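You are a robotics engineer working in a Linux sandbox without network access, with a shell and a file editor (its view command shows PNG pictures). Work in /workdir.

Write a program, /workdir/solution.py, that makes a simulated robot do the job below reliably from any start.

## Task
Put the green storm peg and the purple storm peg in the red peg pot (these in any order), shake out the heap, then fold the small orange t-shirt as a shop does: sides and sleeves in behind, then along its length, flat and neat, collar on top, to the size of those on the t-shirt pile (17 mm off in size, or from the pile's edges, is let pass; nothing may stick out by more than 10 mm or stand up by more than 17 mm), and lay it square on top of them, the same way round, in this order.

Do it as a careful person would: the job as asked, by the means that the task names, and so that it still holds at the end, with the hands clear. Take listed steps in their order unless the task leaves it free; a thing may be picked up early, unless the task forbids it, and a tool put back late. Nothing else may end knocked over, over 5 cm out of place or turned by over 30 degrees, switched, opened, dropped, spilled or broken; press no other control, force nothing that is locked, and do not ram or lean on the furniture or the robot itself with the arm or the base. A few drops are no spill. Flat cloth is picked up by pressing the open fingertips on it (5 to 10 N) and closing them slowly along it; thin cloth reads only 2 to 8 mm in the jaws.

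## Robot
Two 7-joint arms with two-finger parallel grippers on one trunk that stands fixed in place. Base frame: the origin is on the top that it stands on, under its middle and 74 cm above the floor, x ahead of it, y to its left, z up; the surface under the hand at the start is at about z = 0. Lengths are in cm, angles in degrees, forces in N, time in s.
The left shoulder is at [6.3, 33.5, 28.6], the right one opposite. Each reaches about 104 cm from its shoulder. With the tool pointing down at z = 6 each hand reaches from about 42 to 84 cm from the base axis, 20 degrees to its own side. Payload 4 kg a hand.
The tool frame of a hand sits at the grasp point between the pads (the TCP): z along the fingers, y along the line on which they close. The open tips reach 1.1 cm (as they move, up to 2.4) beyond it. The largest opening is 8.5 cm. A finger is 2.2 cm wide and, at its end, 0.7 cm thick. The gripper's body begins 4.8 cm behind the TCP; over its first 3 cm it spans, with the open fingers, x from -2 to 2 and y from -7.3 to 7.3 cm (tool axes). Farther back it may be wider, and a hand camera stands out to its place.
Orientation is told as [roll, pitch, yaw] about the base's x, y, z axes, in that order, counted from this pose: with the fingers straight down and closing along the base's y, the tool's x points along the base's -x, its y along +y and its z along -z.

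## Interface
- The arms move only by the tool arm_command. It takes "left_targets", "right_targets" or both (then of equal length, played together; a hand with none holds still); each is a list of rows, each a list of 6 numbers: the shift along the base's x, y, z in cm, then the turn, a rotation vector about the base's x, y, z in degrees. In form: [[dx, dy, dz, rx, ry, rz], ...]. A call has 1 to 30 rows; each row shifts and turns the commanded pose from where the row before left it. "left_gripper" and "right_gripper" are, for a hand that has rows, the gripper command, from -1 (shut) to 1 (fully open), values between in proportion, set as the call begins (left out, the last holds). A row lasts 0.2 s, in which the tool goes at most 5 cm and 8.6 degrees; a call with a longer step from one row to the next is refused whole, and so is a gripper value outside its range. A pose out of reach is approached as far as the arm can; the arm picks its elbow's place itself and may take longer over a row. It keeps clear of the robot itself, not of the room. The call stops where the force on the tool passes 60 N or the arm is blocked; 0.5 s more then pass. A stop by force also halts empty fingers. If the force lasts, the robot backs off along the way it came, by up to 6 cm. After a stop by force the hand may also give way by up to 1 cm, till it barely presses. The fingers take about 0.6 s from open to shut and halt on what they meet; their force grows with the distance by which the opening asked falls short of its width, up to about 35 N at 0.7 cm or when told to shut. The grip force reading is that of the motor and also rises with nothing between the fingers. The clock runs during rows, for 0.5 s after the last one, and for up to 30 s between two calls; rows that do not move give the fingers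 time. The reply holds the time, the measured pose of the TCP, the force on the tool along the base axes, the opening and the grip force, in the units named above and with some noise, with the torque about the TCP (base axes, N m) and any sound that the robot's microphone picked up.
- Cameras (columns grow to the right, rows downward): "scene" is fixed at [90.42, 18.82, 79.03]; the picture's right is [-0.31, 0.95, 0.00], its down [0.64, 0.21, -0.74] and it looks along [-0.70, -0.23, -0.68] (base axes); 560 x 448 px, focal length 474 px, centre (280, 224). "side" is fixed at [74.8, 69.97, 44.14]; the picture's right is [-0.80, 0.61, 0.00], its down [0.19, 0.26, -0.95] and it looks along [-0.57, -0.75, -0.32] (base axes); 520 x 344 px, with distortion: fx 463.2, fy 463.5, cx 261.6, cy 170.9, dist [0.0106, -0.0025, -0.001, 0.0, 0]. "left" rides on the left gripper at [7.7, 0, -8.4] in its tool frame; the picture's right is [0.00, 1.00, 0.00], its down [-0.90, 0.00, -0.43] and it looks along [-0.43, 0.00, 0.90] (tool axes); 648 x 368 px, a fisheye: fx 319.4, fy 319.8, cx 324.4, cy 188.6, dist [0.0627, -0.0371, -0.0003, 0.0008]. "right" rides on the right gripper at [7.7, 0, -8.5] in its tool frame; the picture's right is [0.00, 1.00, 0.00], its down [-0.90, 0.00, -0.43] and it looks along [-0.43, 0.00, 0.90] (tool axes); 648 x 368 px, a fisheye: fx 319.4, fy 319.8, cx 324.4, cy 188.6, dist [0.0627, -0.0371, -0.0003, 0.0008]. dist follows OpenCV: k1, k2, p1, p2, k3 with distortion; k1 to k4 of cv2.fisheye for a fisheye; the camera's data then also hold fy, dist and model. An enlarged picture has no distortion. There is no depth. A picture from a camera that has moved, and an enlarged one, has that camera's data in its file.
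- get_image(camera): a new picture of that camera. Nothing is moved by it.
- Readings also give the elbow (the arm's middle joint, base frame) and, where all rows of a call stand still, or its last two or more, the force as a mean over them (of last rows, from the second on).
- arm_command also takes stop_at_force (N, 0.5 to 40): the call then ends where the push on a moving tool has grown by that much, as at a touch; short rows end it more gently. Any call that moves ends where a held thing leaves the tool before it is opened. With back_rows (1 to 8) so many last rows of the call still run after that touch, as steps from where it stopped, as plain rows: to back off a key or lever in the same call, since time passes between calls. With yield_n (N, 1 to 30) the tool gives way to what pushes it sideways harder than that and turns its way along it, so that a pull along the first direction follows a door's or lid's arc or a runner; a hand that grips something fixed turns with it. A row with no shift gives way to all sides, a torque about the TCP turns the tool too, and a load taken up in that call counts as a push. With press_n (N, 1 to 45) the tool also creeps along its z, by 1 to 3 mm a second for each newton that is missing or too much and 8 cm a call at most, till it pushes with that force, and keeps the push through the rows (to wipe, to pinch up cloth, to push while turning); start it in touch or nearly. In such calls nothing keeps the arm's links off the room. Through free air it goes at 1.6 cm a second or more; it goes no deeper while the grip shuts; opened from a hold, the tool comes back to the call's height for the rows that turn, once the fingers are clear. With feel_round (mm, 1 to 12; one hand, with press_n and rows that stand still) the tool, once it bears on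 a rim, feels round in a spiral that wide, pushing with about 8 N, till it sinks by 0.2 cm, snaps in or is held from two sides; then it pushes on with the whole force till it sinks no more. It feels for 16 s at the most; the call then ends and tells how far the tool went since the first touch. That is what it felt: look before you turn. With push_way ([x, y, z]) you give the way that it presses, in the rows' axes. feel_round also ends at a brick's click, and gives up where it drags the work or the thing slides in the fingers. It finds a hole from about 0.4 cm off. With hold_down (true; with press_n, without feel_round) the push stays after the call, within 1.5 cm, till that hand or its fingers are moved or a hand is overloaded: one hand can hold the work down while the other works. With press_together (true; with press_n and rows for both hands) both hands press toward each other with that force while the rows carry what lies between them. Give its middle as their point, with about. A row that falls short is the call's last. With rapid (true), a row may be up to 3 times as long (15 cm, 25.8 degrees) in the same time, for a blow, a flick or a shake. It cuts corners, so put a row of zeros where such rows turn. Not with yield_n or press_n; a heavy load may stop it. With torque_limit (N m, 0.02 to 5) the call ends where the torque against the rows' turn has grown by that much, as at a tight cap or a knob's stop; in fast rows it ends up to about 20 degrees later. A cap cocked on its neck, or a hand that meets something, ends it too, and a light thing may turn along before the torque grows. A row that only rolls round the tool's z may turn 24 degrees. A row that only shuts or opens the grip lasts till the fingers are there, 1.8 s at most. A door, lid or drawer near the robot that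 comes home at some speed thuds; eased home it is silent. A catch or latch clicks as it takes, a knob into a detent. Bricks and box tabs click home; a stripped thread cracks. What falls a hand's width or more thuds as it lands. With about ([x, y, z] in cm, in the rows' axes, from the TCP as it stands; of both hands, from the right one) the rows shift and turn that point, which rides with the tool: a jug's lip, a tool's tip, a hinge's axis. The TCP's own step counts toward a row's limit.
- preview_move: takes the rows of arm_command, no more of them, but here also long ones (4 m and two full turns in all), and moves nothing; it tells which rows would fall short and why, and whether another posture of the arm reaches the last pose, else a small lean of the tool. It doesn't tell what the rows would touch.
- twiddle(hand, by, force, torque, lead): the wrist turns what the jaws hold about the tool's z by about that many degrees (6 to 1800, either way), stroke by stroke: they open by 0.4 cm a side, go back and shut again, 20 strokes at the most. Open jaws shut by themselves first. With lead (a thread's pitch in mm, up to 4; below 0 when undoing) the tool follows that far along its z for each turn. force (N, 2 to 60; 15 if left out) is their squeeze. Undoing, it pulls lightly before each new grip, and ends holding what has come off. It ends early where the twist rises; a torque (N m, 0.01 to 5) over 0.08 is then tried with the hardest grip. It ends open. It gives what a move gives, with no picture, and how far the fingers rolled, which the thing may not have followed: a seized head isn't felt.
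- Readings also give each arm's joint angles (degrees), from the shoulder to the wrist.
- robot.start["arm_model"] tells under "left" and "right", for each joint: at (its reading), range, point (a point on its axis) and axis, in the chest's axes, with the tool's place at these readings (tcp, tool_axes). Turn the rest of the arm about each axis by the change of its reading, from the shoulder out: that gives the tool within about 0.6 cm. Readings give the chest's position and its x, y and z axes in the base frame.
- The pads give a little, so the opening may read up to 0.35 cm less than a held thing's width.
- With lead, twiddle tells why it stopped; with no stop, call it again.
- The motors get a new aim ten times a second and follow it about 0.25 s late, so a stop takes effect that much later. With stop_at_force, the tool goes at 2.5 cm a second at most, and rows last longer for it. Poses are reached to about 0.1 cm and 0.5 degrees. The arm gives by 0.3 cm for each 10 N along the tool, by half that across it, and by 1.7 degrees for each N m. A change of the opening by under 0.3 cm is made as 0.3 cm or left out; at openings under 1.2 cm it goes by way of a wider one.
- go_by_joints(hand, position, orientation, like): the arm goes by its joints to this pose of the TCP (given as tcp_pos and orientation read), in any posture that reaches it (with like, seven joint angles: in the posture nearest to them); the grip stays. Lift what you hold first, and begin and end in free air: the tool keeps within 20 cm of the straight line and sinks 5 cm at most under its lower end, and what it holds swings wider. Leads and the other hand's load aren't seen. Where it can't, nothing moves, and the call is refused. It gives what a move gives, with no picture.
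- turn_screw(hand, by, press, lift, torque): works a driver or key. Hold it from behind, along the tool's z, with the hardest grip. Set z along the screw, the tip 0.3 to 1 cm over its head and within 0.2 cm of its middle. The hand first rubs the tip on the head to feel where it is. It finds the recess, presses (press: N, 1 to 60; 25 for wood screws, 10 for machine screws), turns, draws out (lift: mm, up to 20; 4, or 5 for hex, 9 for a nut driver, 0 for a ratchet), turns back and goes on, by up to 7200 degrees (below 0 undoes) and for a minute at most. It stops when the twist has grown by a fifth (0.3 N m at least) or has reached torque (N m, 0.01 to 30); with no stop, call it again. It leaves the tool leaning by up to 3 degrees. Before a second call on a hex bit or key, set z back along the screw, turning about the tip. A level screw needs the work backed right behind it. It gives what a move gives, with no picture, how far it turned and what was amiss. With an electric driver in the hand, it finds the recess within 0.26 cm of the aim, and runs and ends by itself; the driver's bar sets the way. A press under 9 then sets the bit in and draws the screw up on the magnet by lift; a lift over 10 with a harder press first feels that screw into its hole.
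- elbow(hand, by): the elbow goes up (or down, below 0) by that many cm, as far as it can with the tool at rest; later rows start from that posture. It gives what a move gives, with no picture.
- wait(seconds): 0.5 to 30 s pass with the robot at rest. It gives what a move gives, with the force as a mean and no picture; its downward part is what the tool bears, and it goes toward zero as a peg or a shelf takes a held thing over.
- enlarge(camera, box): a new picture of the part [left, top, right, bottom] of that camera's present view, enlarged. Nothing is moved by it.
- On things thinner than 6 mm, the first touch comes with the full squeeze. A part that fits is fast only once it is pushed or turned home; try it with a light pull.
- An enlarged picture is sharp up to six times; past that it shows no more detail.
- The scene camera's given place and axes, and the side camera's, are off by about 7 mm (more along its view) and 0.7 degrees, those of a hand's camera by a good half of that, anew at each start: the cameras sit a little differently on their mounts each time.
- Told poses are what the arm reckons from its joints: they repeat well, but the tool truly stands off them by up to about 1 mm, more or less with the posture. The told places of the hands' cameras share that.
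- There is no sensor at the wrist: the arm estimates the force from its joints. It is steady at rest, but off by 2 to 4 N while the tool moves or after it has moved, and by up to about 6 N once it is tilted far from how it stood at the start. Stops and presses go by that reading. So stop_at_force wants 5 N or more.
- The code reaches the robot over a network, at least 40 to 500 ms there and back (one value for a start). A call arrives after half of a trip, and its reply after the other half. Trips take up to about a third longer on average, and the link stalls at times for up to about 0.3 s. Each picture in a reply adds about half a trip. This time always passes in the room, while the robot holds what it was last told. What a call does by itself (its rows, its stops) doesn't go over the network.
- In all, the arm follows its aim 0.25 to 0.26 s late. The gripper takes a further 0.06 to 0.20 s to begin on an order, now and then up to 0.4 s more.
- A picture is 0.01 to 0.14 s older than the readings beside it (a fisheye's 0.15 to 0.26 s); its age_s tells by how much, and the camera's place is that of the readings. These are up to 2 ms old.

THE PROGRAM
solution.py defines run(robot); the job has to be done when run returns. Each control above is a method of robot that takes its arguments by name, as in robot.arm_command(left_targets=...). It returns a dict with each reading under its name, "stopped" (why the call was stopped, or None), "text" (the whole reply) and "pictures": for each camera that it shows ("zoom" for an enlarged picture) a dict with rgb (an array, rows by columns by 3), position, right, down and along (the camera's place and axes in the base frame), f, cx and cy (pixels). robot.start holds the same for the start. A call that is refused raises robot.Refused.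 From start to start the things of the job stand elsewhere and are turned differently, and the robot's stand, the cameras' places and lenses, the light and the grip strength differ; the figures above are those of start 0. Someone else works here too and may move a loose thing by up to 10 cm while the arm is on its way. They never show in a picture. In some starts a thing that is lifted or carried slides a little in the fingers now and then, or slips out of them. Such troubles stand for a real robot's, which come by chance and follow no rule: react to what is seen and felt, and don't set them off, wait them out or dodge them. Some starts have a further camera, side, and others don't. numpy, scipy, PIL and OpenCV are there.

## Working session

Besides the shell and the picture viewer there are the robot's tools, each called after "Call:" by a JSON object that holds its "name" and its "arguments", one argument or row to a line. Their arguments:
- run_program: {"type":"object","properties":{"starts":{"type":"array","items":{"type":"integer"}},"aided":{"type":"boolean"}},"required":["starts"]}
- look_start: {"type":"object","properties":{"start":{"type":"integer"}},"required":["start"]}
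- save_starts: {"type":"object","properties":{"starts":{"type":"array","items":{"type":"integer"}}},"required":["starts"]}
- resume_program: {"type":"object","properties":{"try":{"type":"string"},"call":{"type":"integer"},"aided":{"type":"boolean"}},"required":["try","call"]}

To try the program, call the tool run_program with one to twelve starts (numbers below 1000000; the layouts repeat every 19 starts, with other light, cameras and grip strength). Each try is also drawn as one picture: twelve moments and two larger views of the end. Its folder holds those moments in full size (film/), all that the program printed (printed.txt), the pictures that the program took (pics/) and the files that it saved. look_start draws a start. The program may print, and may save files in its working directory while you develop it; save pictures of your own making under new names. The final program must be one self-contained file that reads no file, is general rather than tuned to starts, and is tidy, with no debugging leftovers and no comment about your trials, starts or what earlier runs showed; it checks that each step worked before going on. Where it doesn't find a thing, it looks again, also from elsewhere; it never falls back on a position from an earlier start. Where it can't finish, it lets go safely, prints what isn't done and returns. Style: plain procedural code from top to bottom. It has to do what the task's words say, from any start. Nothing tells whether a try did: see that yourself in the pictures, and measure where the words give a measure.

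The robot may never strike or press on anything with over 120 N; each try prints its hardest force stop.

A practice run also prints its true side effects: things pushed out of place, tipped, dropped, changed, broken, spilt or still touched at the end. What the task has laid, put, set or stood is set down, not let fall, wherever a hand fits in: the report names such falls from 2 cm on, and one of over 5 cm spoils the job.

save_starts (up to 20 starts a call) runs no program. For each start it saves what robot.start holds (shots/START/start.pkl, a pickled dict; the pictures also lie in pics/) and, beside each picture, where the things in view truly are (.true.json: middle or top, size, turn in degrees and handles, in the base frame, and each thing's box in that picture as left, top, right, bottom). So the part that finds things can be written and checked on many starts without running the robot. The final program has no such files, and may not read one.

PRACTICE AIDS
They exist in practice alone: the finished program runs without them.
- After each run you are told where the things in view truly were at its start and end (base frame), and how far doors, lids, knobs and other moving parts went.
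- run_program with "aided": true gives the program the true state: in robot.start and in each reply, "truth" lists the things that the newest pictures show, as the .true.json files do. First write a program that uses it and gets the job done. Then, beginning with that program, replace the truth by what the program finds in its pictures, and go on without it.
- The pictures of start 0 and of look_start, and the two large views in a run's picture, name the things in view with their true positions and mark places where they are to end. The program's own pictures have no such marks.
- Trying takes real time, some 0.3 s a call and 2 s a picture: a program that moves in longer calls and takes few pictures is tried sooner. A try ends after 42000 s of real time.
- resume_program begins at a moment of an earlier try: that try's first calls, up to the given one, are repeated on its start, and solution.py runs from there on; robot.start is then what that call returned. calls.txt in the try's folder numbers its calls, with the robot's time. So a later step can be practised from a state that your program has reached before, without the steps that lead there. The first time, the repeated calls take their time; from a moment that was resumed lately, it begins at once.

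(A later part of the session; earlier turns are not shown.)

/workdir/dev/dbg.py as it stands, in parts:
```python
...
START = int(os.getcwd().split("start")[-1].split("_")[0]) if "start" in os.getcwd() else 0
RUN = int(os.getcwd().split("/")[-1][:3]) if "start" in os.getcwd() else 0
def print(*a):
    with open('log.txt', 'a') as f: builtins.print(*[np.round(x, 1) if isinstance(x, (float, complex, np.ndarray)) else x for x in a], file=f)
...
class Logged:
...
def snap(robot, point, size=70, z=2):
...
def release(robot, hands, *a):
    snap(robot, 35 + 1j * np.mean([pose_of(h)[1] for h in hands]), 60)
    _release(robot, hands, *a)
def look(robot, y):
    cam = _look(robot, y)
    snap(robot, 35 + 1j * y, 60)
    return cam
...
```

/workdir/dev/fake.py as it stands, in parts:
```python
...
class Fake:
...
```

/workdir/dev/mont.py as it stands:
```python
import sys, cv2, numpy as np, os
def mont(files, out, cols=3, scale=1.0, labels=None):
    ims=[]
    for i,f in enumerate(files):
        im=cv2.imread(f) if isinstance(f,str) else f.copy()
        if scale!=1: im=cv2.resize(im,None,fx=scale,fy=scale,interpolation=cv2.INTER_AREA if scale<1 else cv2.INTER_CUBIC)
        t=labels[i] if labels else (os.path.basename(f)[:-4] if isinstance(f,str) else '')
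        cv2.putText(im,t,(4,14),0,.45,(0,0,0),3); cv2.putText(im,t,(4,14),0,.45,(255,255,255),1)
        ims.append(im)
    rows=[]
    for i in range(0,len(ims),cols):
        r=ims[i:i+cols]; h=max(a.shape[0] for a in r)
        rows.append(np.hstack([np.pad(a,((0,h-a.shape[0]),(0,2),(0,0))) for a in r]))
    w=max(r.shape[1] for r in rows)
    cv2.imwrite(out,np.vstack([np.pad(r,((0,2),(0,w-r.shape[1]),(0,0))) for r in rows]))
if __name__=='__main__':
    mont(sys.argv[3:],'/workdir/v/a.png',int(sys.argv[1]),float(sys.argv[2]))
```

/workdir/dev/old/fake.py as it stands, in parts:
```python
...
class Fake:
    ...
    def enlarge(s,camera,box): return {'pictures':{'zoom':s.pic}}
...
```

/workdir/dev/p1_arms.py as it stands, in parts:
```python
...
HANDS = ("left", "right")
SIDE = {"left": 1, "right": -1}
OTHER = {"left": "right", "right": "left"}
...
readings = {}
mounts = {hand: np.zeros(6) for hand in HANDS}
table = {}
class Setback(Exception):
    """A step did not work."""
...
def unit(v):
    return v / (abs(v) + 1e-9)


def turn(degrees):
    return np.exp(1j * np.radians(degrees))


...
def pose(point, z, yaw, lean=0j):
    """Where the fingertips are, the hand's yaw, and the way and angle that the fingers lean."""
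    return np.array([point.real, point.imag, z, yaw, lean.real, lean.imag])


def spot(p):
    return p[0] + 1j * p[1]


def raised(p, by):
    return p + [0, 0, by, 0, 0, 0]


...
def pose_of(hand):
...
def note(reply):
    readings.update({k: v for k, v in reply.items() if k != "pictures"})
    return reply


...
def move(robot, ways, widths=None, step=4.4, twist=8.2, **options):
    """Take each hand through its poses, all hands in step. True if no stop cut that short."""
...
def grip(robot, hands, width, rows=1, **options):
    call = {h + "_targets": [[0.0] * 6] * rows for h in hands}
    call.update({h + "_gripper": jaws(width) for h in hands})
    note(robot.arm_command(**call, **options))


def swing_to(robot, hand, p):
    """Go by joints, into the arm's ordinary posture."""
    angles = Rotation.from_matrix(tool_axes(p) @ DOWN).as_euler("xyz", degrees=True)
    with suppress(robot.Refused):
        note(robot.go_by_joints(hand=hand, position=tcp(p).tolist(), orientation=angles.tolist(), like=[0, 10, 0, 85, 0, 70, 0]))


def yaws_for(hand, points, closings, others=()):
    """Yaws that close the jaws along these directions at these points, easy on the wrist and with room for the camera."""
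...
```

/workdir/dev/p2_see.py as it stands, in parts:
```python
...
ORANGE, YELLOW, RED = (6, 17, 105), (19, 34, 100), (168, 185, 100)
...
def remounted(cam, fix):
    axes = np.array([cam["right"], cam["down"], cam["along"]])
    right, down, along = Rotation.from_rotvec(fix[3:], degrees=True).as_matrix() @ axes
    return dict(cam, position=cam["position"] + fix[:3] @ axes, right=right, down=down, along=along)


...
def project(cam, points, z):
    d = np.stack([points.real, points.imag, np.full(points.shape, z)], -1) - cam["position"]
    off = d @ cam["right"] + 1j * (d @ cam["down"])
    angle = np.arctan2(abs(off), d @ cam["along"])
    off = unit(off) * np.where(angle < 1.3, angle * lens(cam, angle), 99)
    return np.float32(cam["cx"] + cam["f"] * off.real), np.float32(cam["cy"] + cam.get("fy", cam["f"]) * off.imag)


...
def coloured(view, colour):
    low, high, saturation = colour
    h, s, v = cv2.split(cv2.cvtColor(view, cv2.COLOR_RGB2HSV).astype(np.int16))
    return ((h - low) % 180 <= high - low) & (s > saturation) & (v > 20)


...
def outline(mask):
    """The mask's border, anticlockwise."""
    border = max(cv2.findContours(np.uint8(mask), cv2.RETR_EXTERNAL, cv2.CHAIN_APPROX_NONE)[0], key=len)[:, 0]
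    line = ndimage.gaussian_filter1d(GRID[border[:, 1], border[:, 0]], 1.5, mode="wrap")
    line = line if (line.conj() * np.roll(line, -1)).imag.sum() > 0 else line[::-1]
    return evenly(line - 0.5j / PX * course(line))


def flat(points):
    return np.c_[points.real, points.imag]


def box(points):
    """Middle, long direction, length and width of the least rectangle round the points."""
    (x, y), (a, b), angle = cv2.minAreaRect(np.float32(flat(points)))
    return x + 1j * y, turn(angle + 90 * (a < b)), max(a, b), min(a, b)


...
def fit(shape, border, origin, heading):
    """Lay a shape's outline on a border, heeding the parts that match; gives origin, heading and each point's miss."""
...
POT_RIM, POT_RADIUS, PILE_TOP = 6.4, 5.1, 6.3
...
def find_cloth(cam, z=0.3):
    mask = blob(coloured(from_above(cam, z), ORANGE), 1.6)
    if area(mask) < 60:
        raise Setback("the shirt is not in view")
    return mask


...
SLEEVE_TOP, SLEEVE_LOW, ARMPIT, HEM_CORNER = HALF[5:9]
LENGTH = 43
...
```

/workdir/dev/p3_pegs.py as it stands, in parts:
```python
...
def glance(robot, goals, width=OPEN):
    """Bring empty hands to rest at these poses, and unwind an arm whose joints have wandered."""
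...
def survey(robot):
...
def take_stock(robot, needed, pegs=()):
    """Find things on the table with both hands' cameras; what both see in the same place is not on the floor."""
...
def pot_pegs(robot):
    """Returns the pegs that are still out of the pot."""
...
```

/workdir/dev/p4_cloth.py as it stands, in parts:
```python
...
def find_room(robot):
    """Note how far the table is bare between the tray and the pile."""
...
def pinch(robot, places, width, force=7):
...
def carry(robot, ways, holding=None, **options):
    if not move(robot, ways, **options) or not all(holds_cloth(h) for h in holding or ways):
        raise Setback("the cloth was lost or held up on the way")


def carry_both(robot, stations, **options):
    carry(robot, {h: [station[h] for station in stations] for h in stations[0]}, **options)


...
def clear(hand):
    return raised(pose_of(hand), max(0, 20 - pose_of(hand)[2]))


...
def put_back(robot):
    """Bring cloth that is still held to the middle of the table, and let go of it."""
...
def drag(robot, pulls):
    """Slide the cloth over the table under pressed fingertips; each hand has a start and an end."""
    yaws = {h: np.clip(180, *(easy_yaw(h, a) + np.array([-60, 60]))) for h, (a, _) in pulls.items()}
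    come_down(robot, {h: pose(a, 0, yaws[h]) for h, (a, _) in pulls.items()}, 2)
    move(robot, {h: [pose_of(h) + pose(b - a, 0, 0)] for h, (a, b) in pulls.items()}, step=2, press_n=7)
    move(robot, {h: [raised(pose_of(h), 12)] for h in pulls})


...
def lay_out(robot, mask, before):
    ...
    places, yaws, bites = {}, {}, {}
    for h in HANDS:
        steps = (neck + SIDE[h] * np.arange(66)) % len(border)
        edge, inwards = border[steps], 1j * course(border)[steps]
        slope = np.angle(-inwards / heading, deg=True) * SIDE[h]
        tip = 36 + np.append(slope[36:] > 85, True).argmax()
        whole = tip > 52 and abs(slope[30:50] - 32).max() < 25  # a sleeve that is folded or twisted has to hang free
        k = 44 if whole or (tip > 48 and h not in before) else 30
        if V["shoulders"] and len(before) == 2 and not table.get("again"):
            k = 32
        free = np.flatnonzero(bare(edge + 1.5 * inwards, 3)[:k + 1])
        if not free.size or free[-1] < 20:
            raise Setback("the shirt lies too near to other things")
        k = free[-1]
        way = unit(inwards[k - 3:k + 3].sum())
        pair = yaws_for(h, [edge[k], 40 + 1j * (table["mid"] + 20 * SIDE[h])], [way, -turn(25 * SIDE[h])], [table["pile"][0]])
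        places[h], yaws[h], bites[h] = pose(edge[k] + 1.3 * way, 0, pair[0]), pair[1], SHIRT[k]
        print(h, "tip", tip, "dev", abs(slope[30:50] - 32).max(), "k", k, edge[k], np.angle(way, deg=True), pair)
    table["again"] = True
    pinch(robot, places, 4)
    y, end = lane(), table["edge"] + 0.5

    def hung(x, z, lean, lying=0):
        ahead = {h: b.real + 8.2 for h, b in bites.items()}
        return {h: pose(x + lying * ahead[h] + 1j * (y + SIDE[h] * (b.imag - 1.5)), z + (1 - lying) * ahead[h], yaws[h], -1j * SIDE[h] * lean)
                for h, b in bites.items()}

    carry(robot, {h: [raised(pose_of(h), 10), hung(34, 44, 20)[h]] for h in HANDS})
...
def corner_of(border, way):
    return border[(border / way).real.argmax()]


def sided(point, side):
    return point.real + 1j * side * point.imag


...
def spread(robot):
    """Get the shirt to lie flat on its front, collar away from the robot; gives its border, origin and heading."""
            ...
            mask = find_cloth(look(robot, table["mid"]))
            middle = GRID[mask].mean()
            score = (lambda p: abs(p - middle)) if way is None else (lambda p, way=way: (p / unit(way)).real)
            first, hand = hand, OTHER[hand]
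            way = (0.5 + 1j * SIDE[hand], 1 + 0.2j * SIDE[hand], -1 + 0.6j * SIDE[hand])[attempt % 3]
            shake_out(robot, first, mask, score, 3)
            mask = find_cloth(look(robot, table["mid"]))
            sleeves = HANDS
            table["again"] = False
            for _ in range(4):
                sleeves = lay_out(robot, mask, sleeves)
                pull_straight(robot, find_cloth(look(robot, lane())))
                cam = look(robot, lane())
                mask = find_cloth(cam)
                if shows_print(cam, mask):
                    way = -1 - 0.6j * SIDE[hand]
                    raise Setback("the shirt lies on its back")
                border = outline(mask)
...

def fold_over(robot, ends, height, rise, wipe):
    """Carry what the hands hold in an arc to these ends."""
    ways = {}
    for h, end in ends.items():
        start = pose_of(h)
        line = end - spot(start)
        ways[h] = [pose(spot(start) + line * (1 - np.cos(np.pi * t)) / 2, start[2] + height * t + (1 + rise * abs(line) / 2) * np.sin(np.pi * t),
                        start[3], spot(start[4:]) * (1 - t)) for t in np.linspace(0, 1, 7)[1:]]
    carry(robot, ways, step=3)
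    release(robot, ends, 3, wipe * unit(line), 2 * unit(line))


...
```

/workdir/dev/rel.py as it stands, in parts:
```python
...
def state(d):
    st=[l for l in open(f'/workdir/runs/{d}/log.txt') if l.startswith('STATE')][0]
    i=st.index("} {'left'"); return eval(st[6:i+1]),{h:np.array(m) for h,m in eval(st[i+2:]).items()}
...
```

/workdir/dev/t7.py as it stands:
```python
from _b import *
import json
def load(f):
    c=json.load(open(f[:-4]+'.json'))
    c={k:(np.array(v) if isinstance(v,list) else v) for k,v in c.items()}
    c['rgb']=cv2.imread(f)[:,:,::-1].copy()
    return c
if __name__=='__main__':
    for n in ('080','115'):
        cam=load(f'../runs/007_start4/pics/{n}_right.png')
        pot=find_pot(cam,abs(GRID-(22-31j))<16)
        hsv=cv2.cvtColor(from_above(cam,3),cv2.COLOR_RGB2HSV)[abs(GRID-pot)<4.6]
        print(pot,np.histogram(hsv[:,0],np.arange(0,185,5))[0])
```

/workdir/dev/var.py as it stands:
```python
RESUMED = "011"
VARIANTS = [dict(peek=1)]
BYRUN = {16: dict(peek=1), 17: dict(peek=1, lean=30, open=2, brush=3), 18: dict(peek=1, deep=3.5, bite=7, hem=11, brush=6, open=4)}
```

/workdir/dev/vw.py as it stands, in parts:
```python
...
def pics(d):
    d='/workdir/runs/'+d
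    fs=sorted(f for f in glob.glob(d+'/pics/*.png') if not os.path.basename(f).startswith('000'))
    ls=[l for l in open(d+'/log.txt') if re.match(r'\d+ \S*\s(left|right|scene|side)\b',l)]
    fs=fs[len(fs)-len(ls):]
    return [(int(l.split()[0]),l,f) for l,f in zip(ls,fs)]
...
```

View /workdir/v/a.png

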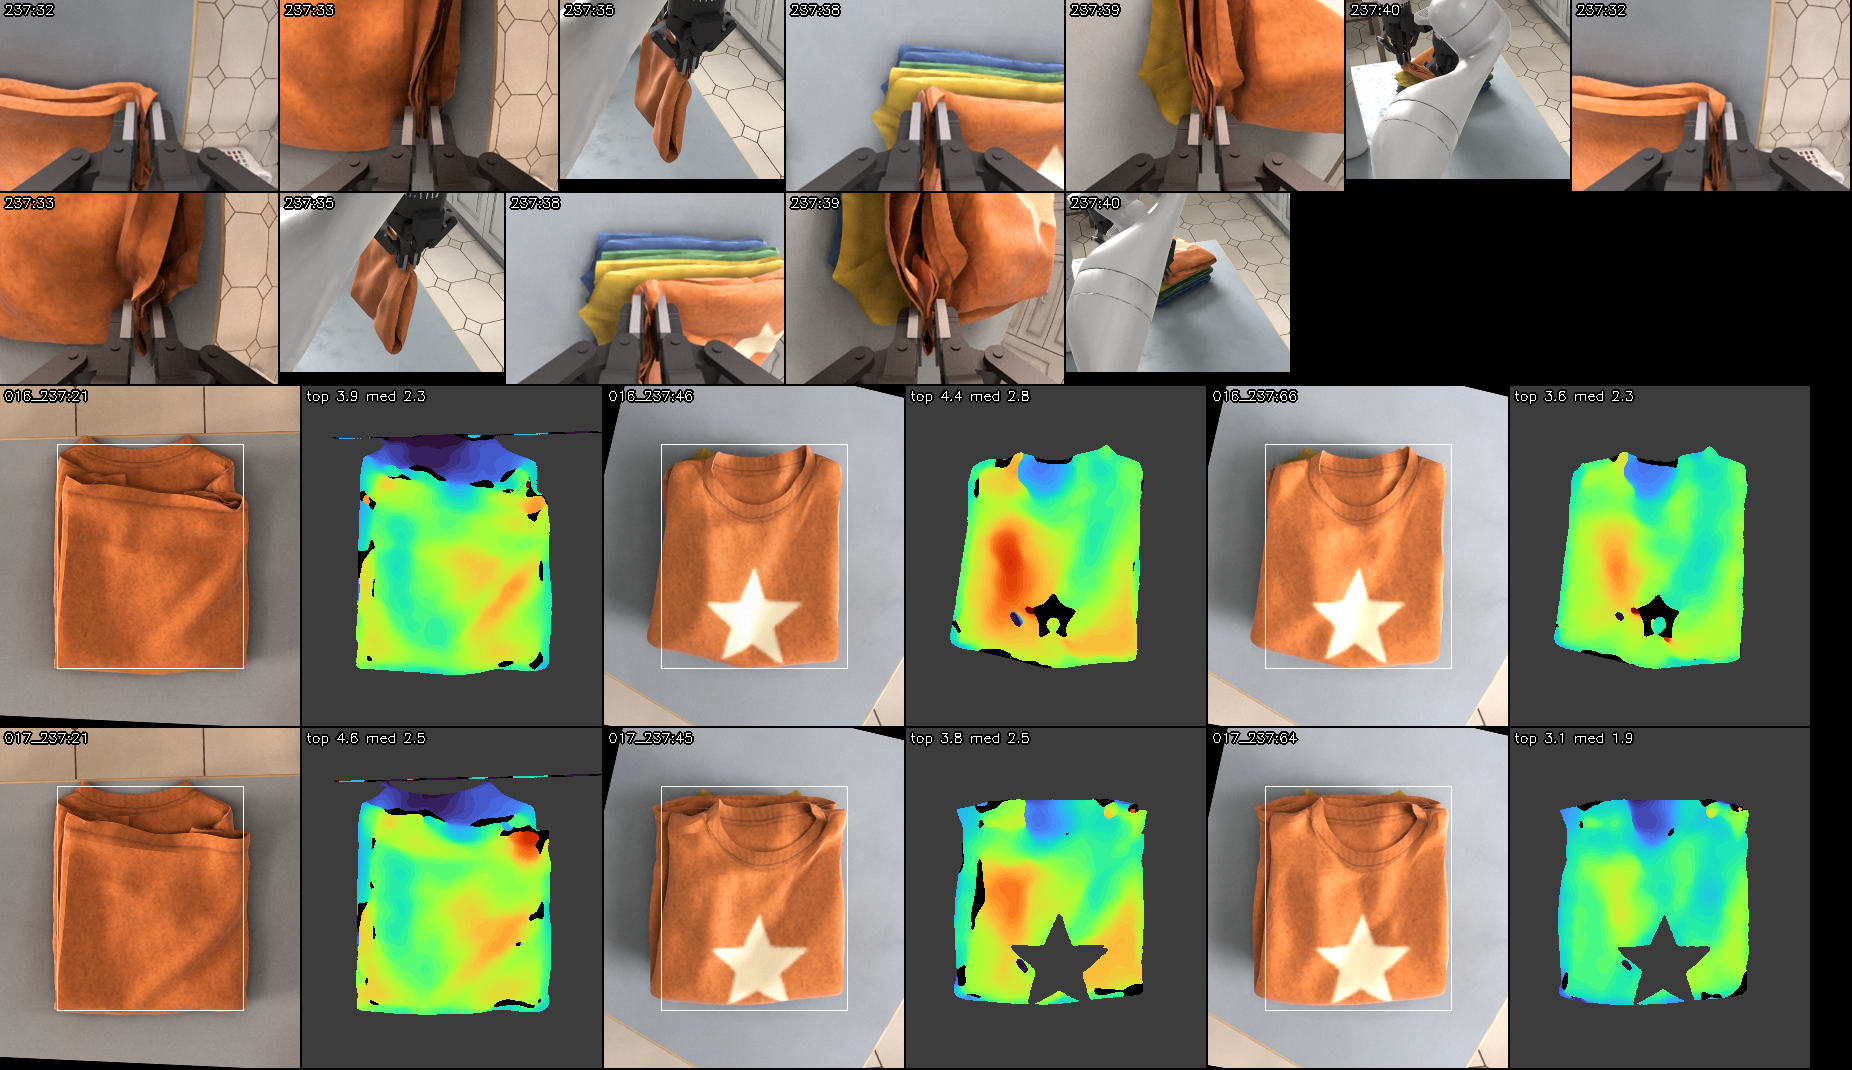

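```bash
cd /workdir/dev && python3 vw.py 6 0.8 '011_*:fold_hem/look/snap' '011_start2[38]*:fold_side/fold_over/release/snap'; grep -h "fold_hem/look/look/picture\|fold_hem/look/picture" ../runs/011_*/log.txt | grep -o "top [0-9.]*" | tr '\n' ' '
```

```text
top 3.4 top 4.3 top 3.7 top 4.7 top 3.0 top 4.9 top 3.8 top 4.0 top 4.5 
```

View /workdir/v/a.png

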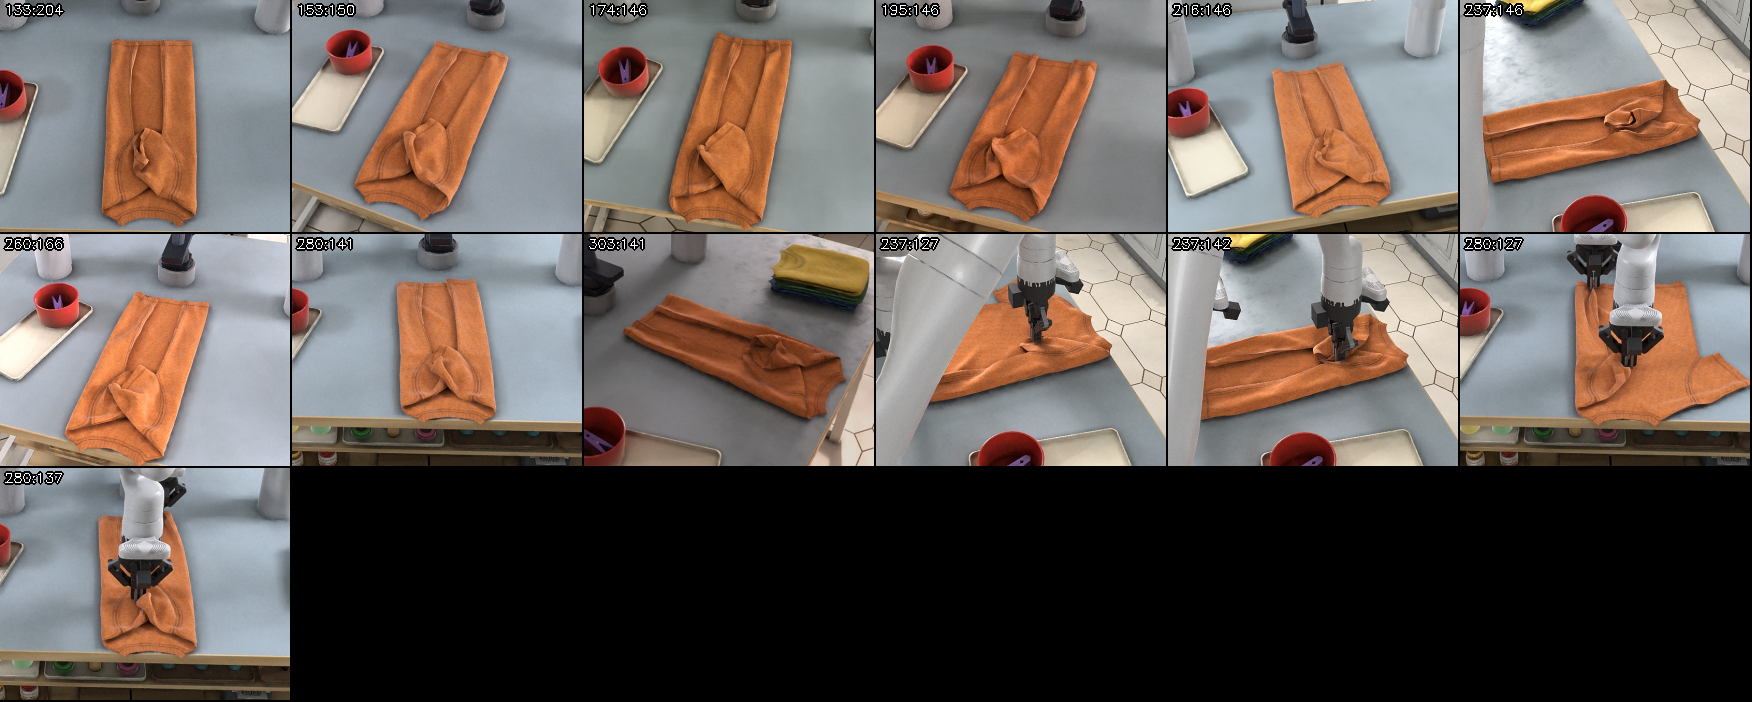

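```bash
cd /workdir/dev && python3 - <<'E'
s=open('p4_cloth.py').read()
# drop the "shoulders" variant
s=s.replace('''        if V["shoulders"] and len(before) == 2 and not table.get("again"):
            k = 32
''','').replace('''    table["again"] = True
''','').replace('''            table["again"] = False
''','')
a=s.index('def fold_over(')
s=s[:a]+'''def fold_over(robot, ends, height, rise, wipe, tilts):
    """Carry what the hands hold in an arc to these ends; a tilted hand lays it down flatter."""
    ways = {}
    for h, end in ends.items():
        start, tilt = pose_of(h), tilts.get(h, 0)
        line = end - spot(start)
        ways[h] = [pose(spot(start) + line * (1 - np.cos(np.pi * t)) / 2, start[2] + (height + tilt / 60) * t + (1 + rise * abs(line) / 2) * np.sin(np.pi * t),
                        start[3], spot(start[4:]) * (1 - t) - tilt * t * unit(line)) for t in np.linspace(0, 1, 7)[1:]]
    carry(robot, ways, step=3)
    release(robot, ends, 3, wipe * unit(line), 2 * unit(line))


def fold_side(robot, hand, border, origin, heading, creases):
    """Fold the hand's side of the shirt onto its back, along a line this far from the middle at the sleeve and at the hem."""
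    side = SIDE[hand]
    own = sided((border - origin) / heading, side)
    bites = {hand: own[abs(own - (0.65 * SLEEVE_TOP + 0.35 * SLEEVE_LOW)).argmin()] - 0.9j, OTHER[hand]: corner_of(own, -1 + 1j) + 1.3 - 0.7j}
    print("bites", *bites.values(), creases)
    points = {h: origin + heading * sided(b, side) for h, b in bites.items()}
    pinch(robot, {h: pose(p, 0, yaws_for(h, [p], [1j * heading], [table["pile"][0]])[0]) for h, p in points.items()}, 3)
    ends = {h: b.conjugate() + 2j * crease + slack for (h, b), crease, slack in zip(bites.items(), creases, V["slacks"])}
    fold_over(robot, {h: origin + heading * sided(end, side) for h, end in ends.items()}, 1.2, 0.6, V["wipe"], {hand: V["cuff"]})


def side_line(border, origin, heading, side):
    """How far from the middle the shirt's side runs, at the sleeve and at the hem."""
    own = (border - origin) / heading
    own = own[(own.imag * side > 4) & (own.real < -6) & (own.real > 3 - LENGTH)]
    print("side", side, np.array([(own.imag * side)[abs(own.real - x).argmin()] for x in (-6, -12, -18, -24, -30, -36, -40)]))
    return np.polyval(np.polyfit(own.real, own.imag * side, 1), [-15, 1.5 - LENGTH])


def fold_sides(robot, border, origin, heading):
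    width = table["pile"][3] - V["narrow"]
    half = (border - origin) / heading
    half = half[half.imag > -4]
    fold_side(robot, "right", border, origin, heading, width / 2 - np.array([0.3, 0.2]))
    if origin.imag > 3:
        starts = {"left": origin + heading * (-37 - 1j), "right": origin + heading * (-9 - 6j)}
        drag(robot, {h: (p, (p - origin) / heading + origin.real) for h, p in starts.items()})
        origin, heading = origin.real + 0j, 1
    border = outline(find_cloth(look(robot, origin.imag), 0.5))
    origin, heading, miss = fit(half, border, origin, heading)
    print("fit", origin, np.angle(heading, deg=True), "miss", np.percentile(miss, [50, 80, 95, 100]))
    fold_side(robot, "left", border, origin, heading, np.clip(width - side_line(border, origin, heading, -1), 7.5, 10.5))
    return origin.imag


def find_bundle(cam, z):
    """Middle, direction, length and width of the folded shirt, which points away from the robot."""
    middle, heading, length, width = box(outline(find_cloth(cam, z)))
    if abs(heading.real) < 0.7:
        heading, length, width = heading * 1j, width, length
    return middle, heading * np.sign(heading.real), length, width


def ends_at(own, y):
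    """Where a line along the folded shirt, this far from its middle, enters and leaves it."""
    line = own[abs(own.imag - y) < 0.6].real
    if not line.size:
        raise Setback("the folded shirt is out of shape")
    return np.array([line.min(), line.max()])


def fold_hem(robot, y):
    """Lay the hem a little short of the shoulders; gives the length from shoulder to hem on each side."""
    cam = look(robot, y)
    middle, heading, length, width = find_bundle(cam, 0.7)
    origin, border = middle + heading * length / 2, outline(find_cloth(cam, 0.5))
    left, right = side_line(border, origin, heading, 1), side_line(border, origin, heading, -1)
    own = (border - origin) / heading
    bites = {h: ends_at(own, y)[0] + 1.2 + 1j * y for h, y in (("left", left[1] - 2.6), ("right", 2.6 - right[1]))}
    lengths = {h: np.ptp(ends_at(own, GRIP_LINE * SIDE[h])) for h in HANDS}
    print("strip", left, right, "length", length, width, *bites.values(), *lengths.values())
    pinch(robot, {h: pose(origin + heading * b, 0.3, 180 + np.angle(heading, deg=True) + 70 * SIDE[h]) for h, b in bites.items()}, 4)
    shift = ((left[0] - right[0]) - (left[1] - right[1])) / 2
    ends = {h: origin + heading * (-V["hem"] + sum(bites.values()).real / 2 - b.conjugate() + 1j * shift) for h, b in bites.items()}
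    fold_over(robot, ends, 2.0, 0.75, 2, {})
    return lengths


# ---------------------------------------------------------------- onto the pile

GRIP_LINE = 7.1


def lay_on_pile(robot, y, lengths):
    """Take the bundle up by its shoulders and hem together, and lay it over on to its other face."""
    take_stock(robot, ("pile",))
    pile, collar, size, _ = table["pile"]
    cam = look(robot, y)
    middle, heading, length, width = find_bundle(cam, 1.0)
    print("folded", middle, np.angle(heading, deg=True), length, width, "pile", table["pile"][0], np.angle(table["pile"][1], deg=True), *table["pile"][2:])
    high, low = [(outline(find_cloth(cam, z)) - middle) / heading for z in (1.2, 0.4)]
    folds = {h: ends_at(high, GRIP_LINE * SIDE[h])[0] for h in HANDS}
    shoulders = {h: ends_at(low, GRIP_LINE * SIDE[h])[1] for h in HANDS}
    # The inner finger gathers the hem and the outer one the shoulder that lies under it.
    inner = {h: 2 * folds[h] + lengths[h] - shoulders[h] - V["bend"] - V["take"] for h in HANDS}
    bite = np.clip(np.mean([shoulders[h] - V["outer"] - inner[h] for h in HANDS]), 4, 7.5)
    bites = {h: inner[h] + bite / 2 for h in HANDS}
    print("ends", *folds.values(), *shoulders.values(), "hem", *[v + V["take"] for v in inner.values()], "bite", bite, *bites.values())
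    hang = np.mean([lengths[h] - (shoulders[h] - bites[h]) - V["take"] for h in HANDS]) / 2 - 1
    start = np.mean(list(bites.values()))
    close_ups(robot, "right", middle, heading, 2, 180)

    def held(point, z, way, lying, lean=0):
        return {h: pose(point + way * (lying * (bites[h] - start) + 1j * GRIP_LINE * SIDE[h]), z + (1 - abs(lying)) * (bites[h] - start),
                        270 + np.angle(way, deg=True), (lean + 15j * (h == "right")) * way) for h in HANDS}

    glance(robot, {"right": pose(36 - 12j, 30, 250), "left": pose(36 + 16j, 30, 230)})
    point, over = middle + heading * start, PILE_TOP + hang + 6
    pinch(robot, held(point, 1.0, heading, 1, -4), bite, 10)
    carry_both(robot, [held(point - 3 * heading, 9, heading, 0.8), held(point - 12 * heading, hang, heading, 0.3), held(point - 12 * heading, over, heading, 0)], step=3)
    snap(robot, point - 12 * heading, 40, 20)
    end = pile + collar * (hang - size / 2 + V["past"])
    far = end - collar * (hang + V["early"])
    carry_both(robot, [held(far, over, -collar, 0), held(far, over - 5, -collar, 0)], step=3)
    carry_both(robot, [held(end - 10 * collar, PILE_TOP + 12.5, -collar, -0.5), held(end - 3 * collar, PILE_TOP + 5, -collar, -0.9, V["lean"] / 2),
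                       held(end, PILE_TOP + V["low"], -collar, -1, V["lean"])], step=2)
    release(robot, HANDS, V["open"], V["brush"] * collar, 2 * collar)
    move(robot, {h: [clear(h), raised(clear(h), 8)] for h in HANDS})
    glance(robot, {"right": pose(44 - 0j, 35, 230)})


FINE = 10  # pixels per cm in close views
PATCH = (np.arange(-17 * FINE, 17 * FINE)[:, None] + 1j * np.arange(-15 * FINE, 15 * FINE)) / FINE


def close_ups(robot, hand, point, heading, z, yaw):
    """Two enlarged pictures of a place, from above two opposite corners."""
    cams = []
    for shift in (heading * (4 + 4j), heading * (-4 - 4j)):
        glance(robot, {hand: pose(point + 4.5 * turn(yaw) + shift, z + 33, yaw, -14 * turn(yaw) - 1.7 * shift)})
        cams.append(remounted(robot.enlarge(camera=hand, box=[209, 3, 439, 233])["pictures"]["zoom"], mounts[hand]))
    return cams


def relief(cams, points, base):
    """The height over the base at these points, as the level at which two pictures agree best, and how well they do."""
    grains = []
    for cam in cams:
        grey = np.log(cam["rgb"].astype(np.float32).sum(-1) + 20)
        scale = cam["f"] / (cam["position"][2] - base)
        grain = cv2.GaussianBlur(grey, (0, 0), 0.06 * scale) - cv2.GaussianBlur(grey, (0, 0), 0.3 * scale)
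        grains.append(grain / np.sqrt(cv2.GaussianBlur(grain ** 2, (0, 0), 0.4 * scale) + 1e-6))
    levels, fits = np.arange(-0.5, 7.5, 0.1), []
    for z in levels:
        a, b = [cv2.remap(grain, *project(cam, points, base + z), cv2.INTER_LINEAR) for grain, cam in zip(grains, cams)]
        fits.append(cv2.GaussianBlur(a * b, (0, 0), 0.5 * FINE))
    fits = ndimage.gaussian_filter1d(np.array(fits), 1, axis=0)
    return cv2.medianBlur(np.float32(levels[fits.argmax(0)]), 5), fits.max(0)


def inspect(robot):
    """In the pile's own axes: where the shirt is, where its print is, and its heights (0 where they are not sure)."""
    pile, collar = table["pile"][:2]
    cams, points = close_ups(robot, "left", pile, collar, PILE_TOP + 2, 290), pile + collar * PATCH
    cloth = [coloured(cv2.remap(cam["rgb"], *project(cam, points, PILE_TOP + 1.2), cv2.INTER_LINEAR), ORANGE) for cam in cams]
    shirt = ndimage.binary_opening(np.logical_and(*[ndimage.binary_fill_holes(mask) for mask in cloth]), iterations=2)
    height, agreement = relief(cams, points, PILE_TOP)
    sure = ndimage.binary_erosion(ndimage.binary_closing(np.logical_and(*cloth), iterations=2), iterations=6) & (agreement > 0.35)
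    return shirt, shirt & ~cloth[0], height * ndimage.binary_opening(sure, iterations=2)


def press_flat(robot):
    """Press down what stands up on the shirt on the pile; gives the last inspection."""
    pile, collar, length, width = table["pile"]
    for turn_number in range(V["rounds"]):
        shirt, printed, heights = inspect(robot)
        bumps = heights * (abs(PATCH.real) < length / 2 + 1) * (abs(PATCH.imag) < width / 2 + 1)
        print("heights", np.percentile(heights[heights > 0], [10, 50, 90, 99.8, 100]), PATCH.flat[bumps.argmax()])
        if turn_number == V["rounds"] - 1 or bumps.max() < 3.0:
            return shirt, printed, heights
        for _ in range(5):
            peak = PATCH.flat[bumps.argmax()]
            if bumps.max() < 2.8:
                break
            bumps[abs(PATCH - peak) < 5] = 0
            place = np.clip(peak.real, 3.5 - length / 2, length / 2 - 3.5) + 1j * np.clip(peak.imag, 2 - width / 2, width / 2 - 2)
            p = pose(pile + collar * place, PILE_TOP + 1.5, 270 + np.angle(-collar, deg=True))
            move(robot, {"left": [raised(p, 7), raised(p, 7), p]}, {"left": V["pwidth"]}, step=[4.4, 4.4, 2])
            grip(robot, ["left"], V["pwidth"], 3, press_n=V["pforce"])
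            if not move(robot, {"left": [raised(p, 7)]}, step=2):
                move(robot, {"left": [raised(p, 7)]}, step=2)
'''
open('p4_cloth.py','w').write(s)
open('r_all.py','w').write('''

BASE = dict(attempts=5, slacks=(2.3j - 0.7, 1.6j), narrow=0.9, wipe=2.5, cuff=0, hem=11.3, bend=1.2, take=2.3, outer=0.2, past=0, early=1, low=1.6, lean=0, open=3, brush=4,
            rounds=3, pwidth=4, pforce=10)
V = dict(BASE, **(BYRUN[RUN] if RUN in BYRUN else VARIANTS[START // 19 % len(VARIANTS)]))


def finish(robot, y):
    lay_on_pile(robot, y, fold_hem(robot, y))
    press_flat(robot)


def run(robot):
    robot = Logged(robot)
    note(robot.start)
    print(V)
    try:
        if readings["time_s"] > 5:
            st = [l for l in open(f"/workdir/runs/{RESUMED}_start{START}/log.txt") if l.startswith("STATE")][0]
            i = st.index("} {'left'")
            table.update(eval(st[6:i + 1])); mounts.update({h: np.array(m) for h, m in eval(st[i + 2:]).items()})
            print(st.strip())
            return finish(robot, 0)
        survey(robot)
        print("left out", pot_pegs(robot))
        find_room(robot)
        print("STATE", repr(table), repr({h: m.round(3).tolist() for h, m in mounts.items()}))
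        finish(robot, fold_sides(robot, *spread(robot)))
    except Setback as trouble:
        print("SETBACK", trouble)
        put_back(robot)
''')
open('var.py','w').write('''RESUMED = "011"
VARIANTS = [dict(), dict(cuff=35, lean=20, open=2.5, brush=4, pforce=15), dict(cuff=35, brush=6, pwidth=2.5, pforce=15), dict(lean=20, hem=12, take=2.7, outer=0.6, brush=5)]
BYRUN = {}
''')
E
./mk.sh p1_arms.py p2_see.py p3_pegs.py p4_cloth.py dbg.py var.py r_all.py
cat > t12.py <<'E'
# the hem estimate on the pictures of 016/017
from rel import *
sys.path.insert(0,'/workdir'); import solution as S
for d in ('016_start237','017_start237'):
    T,M=state(d); P=[(n,l,remounted(load(f),M['right'])) for n,l,f in pics(d) if 'look/picture' in l]
    cam=P[0][2]; middle,heading,length,width=S.find_bundle(cam,0.7); own=(outline(find_cloth(cam,0.5))-middle)/heading
    L={h:np.ptp(S.ends_at(own,7.1*SIDE[h])) for h in HANDS}
    cam=P[1][2]; middle,heading,length,width=S.find_bundle(cam,1.0)
    high,low=[(outline(find_cloth(cam,z))-middle)/heading for z in (1.2,0.4)]
    for h in HANDS:
        f,s=S.ends_at(high,7.1*SIDE[h])[0],S.ends_at(low,7.1*SIDE[h])[1]
        print(d,h,'L %.1f fold %.1f shoulder %.1f hem(c=0) %.1f'%(L[h],f,s,2*f+L[h]-s),np.round(middle,1),length,width)
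    C=[remounted(load(f),M['right']) for n,l,f in pics(d) if 'close_ups' in l][:2]
    z,q=S.relief(C,middle+heading*S.PATCH,0)
    for y in (7.1,3,-3,-7.1): print(y,z[220:300:5,int(150+10*y)].round(1))
E
python3 t12.py; cat fake.py | head -40
```

```text
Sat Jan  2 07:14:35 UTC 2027
016_start237 left L 44.2 fold -11.5 shoulder 12.1 hem(c=0) 9.2 (41.2-2j) 23.860153198242188 20.03095245361328
016_start237 right L 42.0 fold -11.7 shoulder 10.4 hem(c=0) 8.1 (41.2-2j) 23.860153198242188 20.03095245361328
7.1 [2.3 2.6 2.7 2.9 3.  2.8 2.3 1.5 0.9 0.6 0.5 0.4 0.3 0.2 1.1 4. ]
3 [ 2.4  2.3  2.4  2.4  2.2  1.9  1.8  2.1  0.1  0.1  0.1  0.1 -0.  -0.2
 -0.3 -0.4]
-3 [2.1 2.1 2.  1.9 1.9 0.6 0.6 0.5 0.5 0.5 0.5 0.5 0.4 0.2 1.3 1.4]
-7.1 [ 3.2  3.   2.4  2.2  2.2  2.2  2.2  1.8  1.3  0.9  0.6  0.3 -0.2  1.3
  1.4  1.3]
017_start237 left L 44.2 fold -11.4 shoulder 11.9 hem(c=0) 9.5 (41.3-2j) 23.558277130126953 20.142810821533203
017_start237 right L 42.0 fold -11.6 shoulder 10.1 hem(c=0) 8.8 (41.3-2j) 23.558277130126953 20.142810821533203
7.1 [2.1 2.3 2.6 2.7 2.7 2.8 2.7 2.4 1.8 0.6 0.5 0.4 0.4 0.3 7.  7.1]
3 [ 2.8  2.8  2.7  2.6  2.6  2.5  2.8  2.9  0.2  0.1  0.1 -0.  -0.  -0.3
 -0.3  5.4]
-3 [2.3 2.1 1.8 1.8 1.7 0.7 0.6 0.5 0.5 0.5 0.5 0.5 0.4 0.2 1.5 1.6]
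-7.1 [ 4.   4.3  4.3  4.2  2.1  2.1  1.9  1.2  0.9  0.7  0.4 -0.  -0.5  1.6
  1.6  1.6]
"""kinematic stand-in for the robot: catches programming errors and unreachable poses before a slow run"""
from kin import *
from util import load
import json, glob, sys, os
class Fake:
    class Refused(Exception): pass
    def __init__(s,i,pics):
        s.start=pickle.load(open(f'/workdir/shots/{i}/start.pkl','rb')); s.t=0; s.pics=pics
        s.q={h:np.array(s.start[h+'_joint angles']) for h in HANDS}; s.w={h:8.5 for h in HANDS}
    def reply(s,text=''):
        r={'stopped':None,'text':text,'time_s':round(s.t,1),'pictures':{}}
        for h in HANDS:
            p,R=fk(h,s.q[h])
            r[h+'_tcp_pos']=list(p); r[h+'_orientation']=list(Rotation.from_matrix(R@DOWN).as_euler('xyz',degrees=True))
            r[h+'_wrist_force']=[0,0,0]; r[h+'_grip_width']=round(s.w[h],1); r[h+'_joint angles']=list(s.q[h]); r[h+'_grasp_force']=0
        return r
    def go_by_joints(s,hand,position,orientation,like):
        json.dumps([position,orientation,like])
        s.q[hand],e=ik(hand,np.array(position),Rotation.from_euler('xyz',orientation,degrees=True).as_matrix()@DOWN,like); s.t+=6
        return s.reply()
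    def arm_command(s,**k):
        json.dumps(k); text=''; n=0
        for h in HANDS:
            rows=k.get(h+'_targets')
            if rows is None:
                assert h+'_gripper' not in k
                continue
            assert 1<=len(rows)<=30 and n in (0,len(rows)); n=len(rows)
            if h+'_gripper' in k: s.w[h]=max(.3,(k[h+'_gripper']+1)*4.25)
            p,R=fk(h,s.q[h]); m=3 if k.get('rapid') else 1; worst=0; t=''
            for r in rows:
                assert np.linalg.norm(r[:3])<=5*m and np.linalg.norm(r[3:])<=8.6*m, r
                p=p+r[:3]; R=Rotation.from_rotvec(r[3:],degrees=True).as_matrix()@R
                s.q[h],e=ik(h,p,R,s.q[h]); 
                if e>max(.3,worst): worst=e; t=f'{h} short {e:.1f} at {np.round(p)} q {np.round(s.q[h])}\n'
            text+=t
        s.t+=n*.2+.7
        return s.reply(text)
    def get_image(s,camera):
        s.t+=.6
```

```bash
cd /workdir/dev && sed -i 's/bend=1.2, take=2.3/bend=0.8, take=2.5/' r_all.py && sed -i 's/take=2.7, outer=0.6/take=2.9, outer=0.7/' var.py && ./mk.sh p1_arms.py p2_see.py p3_pegs.py p4_cloth.py dbg.py var.py r_all.py && cat > f4.py <<'E'
from fake import *
sys.path.insert(0,'/workdir'); import solution as S
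from solution import *
import re, vw, rel
if os.path.exists('log.txt'): os.remove('log.txt')
S.snap=lambda *a:0
d='016_start237'; P=vw.pics(d); T,M=rel.state(d)
S.V.update(cuff=35,lean=20)
looks=[f for n,l,f in P if 'look/picture' in l]; zs=[f for n,l,f in P if 'close_ups' in l]
r=Fake(6,lambda c:load(looks.pop(0)))
zs=zs+zs[-2:]
r.enlarge=lambda camera,box:{'pictures':{'zoom':load(zs.pop(0))}}
R=Logged(r); S.note(r.start); S.table.update(T); S.mounts.update(M)
S.swing_to(R,"left", pose(40 + 35j, 38, 150)); S.swing_to(R,"right", pose(40 - 25j, 38, 210))
S.take_stock=lambda *a:0
S.finish(R,0)
E
python3 f4.py; grep -v glance log.txt | sed 's/ F\[[^]]*\]//g; s/ q\[[^]]*\]//g; s/ real [0-9]*//' | cut -c1-200 | head -60
```

```text
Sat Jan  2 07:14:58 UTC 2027
1 swing_to t 6   L[40,35,38,150,-0,-0.0] w8.5
2 swing_to t 12   R[40,-25,38,210,-0,0.0] w8.5
4 fold_hem/look/look/picture right
side 1 [9.1 9.4 9.5 9.4 9.6 9.3 9.1]
side -1 [9.  9.5 9.6 9.5 9.4 9.5 9.6]
strip [9.4 9.4] [9.4 9.5] length 44.8 19.1 (-43.6+6.8j) (-42-6.9j) 44.2 42.0
6 fold_hem/pinch/come_down/move t 18.9   L[11.5,6.8,1,246.8,-0,0.0] w4.0 R[12.3,-6.9,1,106.8,-0,-0.0] w4.0
7 fold_hem/pinch/come_down/grip t 20.4   L[11.5,6.8,1,246.8,-0,0.0] w4.0 R[12.3,-6.9,1,106.8,-0,-0.0] w4.0
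8 finish/fold_hem/pinch/grip t 21.5   L[11.5,6.8,1,246.8,-0,0.0] w0.3 R[12.3,-6.9,1,106.8,-0,-0.0] w0.3
9 fold_hem/fold_over/carry/move t 25.8   L[44.5,5.1,3,246.8,0,-0.0] w0.3 R[42.2,-8.5,3,106.8,0,0.0] w0.3
10 fold_over/release/release/move t 28.5   L[48.5,4.9,15,246.8,0,-0.0] w3.0 R[46.2,-8.7,15,106.8,0,0.0] w3.0
12 lay_on_pile/look/look/picture right
folded (41.2-2j) -1.1 23.9 20.0 pile (32.4+51j) -148.7 22.6 18.8
ends -11.5 -11.7 12.1 10.4 hem 8.4 7.3 bite 5.7 8.7 7.7
14 finish/lay_on_pile/close_ups right
16 finish/lay_on_pile/close_ups right
19 lay_on_pile/pinch/come_down/move t 40.1   L[50,4.9,1.8,268.8,-4,0.1] w5.7 R[48.7,-9.2,2,268.9,-3.7,15.1] w5.7
20 lay_on_pile/pinch/come_down/grip t 41.6   L[50,4.9,1.8,268.8,-4,0.1] w5.7 R[48.7,-9.2,2,268.9,-3.7,15.1] w5.7
21 finish/lay_on_pile/pinch/grip t 42.7   L[50,4.9,1.8,268.8,-4,0.1] w0.3 R[48.7,-9.2,2,268.9,-3.7,15.1] w0.3
22 lay_on_pile/carry_both/carry/move t 46.0   L[37.5,5.2,30.6,268.9,0,-0.0] w0.3 R[37.3,-9,29.5,268.9,0.3,15.0] w0.3
23 lay_on_pile/carry_both/carry/move t 51.3   L[39.2,63.4,25.6,301.3,0,0.0] w0.3 R[46.6,51.3,24.5,301.3,10,49.8] w0.3
24 lay_on_pile/carry_both/carry/move t 55.0   L[22.7,53.4,7.9,301.3,8.9,0.3] w0.3 R[31,41.8,7.9,301.3,9.3,23.2] w0.3
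25 lay_on_pile/release/release/move t 57.9   L[17.6,50.3,19.9,301.3,8.9,0.3] w3.0 R[25.9,38.7,19.9,301.3,9.3,23.2] w3.0
26 finish/lay_on_pile/move t 59.2   L[17.6,50.3,28,301.3,8.9,0.3] w3.0 R[25.9,38.7,28,301.3,9.3,23.2] w3.0
29 finish/press_flat/inspect/close_ups left
31 finish/press_flat/inspect/close_ups left
heights [1.8 2.7 3.6 4.3 4.4] (-0.9+4.3j)
32 finish/press_flat/move t 67.8   L[35.4,47.8,7.8,301.3,0,-0.0] w4.0
33 finish/press_flat/grip t 69.1   L[35.4,47.8,7.8,301.3,0,-0.0] w4.0
34 finish/press_flat/move t 70.6   L[35.4,47.8,14.8,301.3,0,0.0] w4.0
35 finish/press_flat/move t 72.7   L[40.3,50.2,7.8,301.3,0,-0.0] w4.0
36 finish/press_flat/grip t 74.0   L[40.3,50.2,7.8,301.3,0,-0.0] w4.0
37 finish/press_flat/move t 75.5   L[40.3,50.2,14.8,301.3,0,0.0] w4.0
38 finish/press_flat/move t 78.0   L[27.7,43.7,7.8,301.3,0,-0.0] w4.0
39 finish/press_flat/grip t 79.3   L[27.7,43.7,7.8,301.3,0,-0.0] w4.0
40 finish/press_flat/move t 80.8   L[27.7,43.7,14.8,301.3,-0,0.0] w4.0
41 finish/press_flat/move t 83.5   L[35.4,61,7.8,301.3,0,-0.0] w4.0
42 finish/press_flat/grip t 84.8   L[35.4,61,7.8,301.3,0,-0.0] w4.0
43 finish/press_flat/move t 86.3   L[35.4,61,14.8,301.3,0,0.0] w4.0
44 finish/press_flat/move t 88.4   L[31.5,59.1,7.8,301.3,0,-0.0] w4.0
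45 finish/press_flat/grip t 89.7   L[31.5,59.1,7.8,301.3,0,-0.0] w4.0
46 finish/press_flat/move t 91.2   L[31.5,59.1,14.8,301.3,0,0.0] w4.0
48 finish/press_flat/inspect/close_ups left
51 finish/press_flat/inspect/close_ups left
heights [1.7 2.3 2.9 3.7 3.7] (-2.1+4j)
52 finish/press_flat/move t 103.7   L[36.3,48.7,7.8,301.3,-0,0.0] w4.0
53 finish/press_flat/grip t 105.0   L[36.3,48.7,7.8,301.3,-0,0.0] w4.0
54 finish/press_flat/move t 106.5   L[36.3,48.7,14.8,301.3,0,0.0] w4.0
55 finish/press_flat/move t 108.6   L[33.2,44.7,7.8,301.3,-0,0.0] w4.0
56 finish/press_flat/grip t 109.9   L[33.2,44.7,7.8,301.3,-0,0.0] w4.0
57 finish/press_flat/move t 111.4   L[33.2,44.7,14.8,301.3,0,0.0] w4.0
58 finish/press_flat/move t 113.5   L[27.5,44,7.8,301.3,-0,0.0] w4.0
59 finish/press_flat/grip t 114.8   L[27.5,44,7.8,301.3,-0,0.0] w4.0
60 finish/press_flat/move t 116.3   L[27.5,44,14.8,301.3,0,0.0] w4.0
61 finish/press_flat/move t 118.8   L[41.3,50,7.8,301.3,-0,0.0] w4.0
62 finish/press_flat/grip t 120.1   L[41.3,50,7.8,301.3,-0,0.0] w4.0
63 finish/press_flat/move t 121.6   L[41.3,50,14.8,301.3,0,0.0] w4.0
65 finish/press_flat/inspect/close_ups left
67 finish/press_flat/inspect/close_ups left
heights [1.7 2.3 2.9 3.7 3.7] (-2.1+4j)
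```

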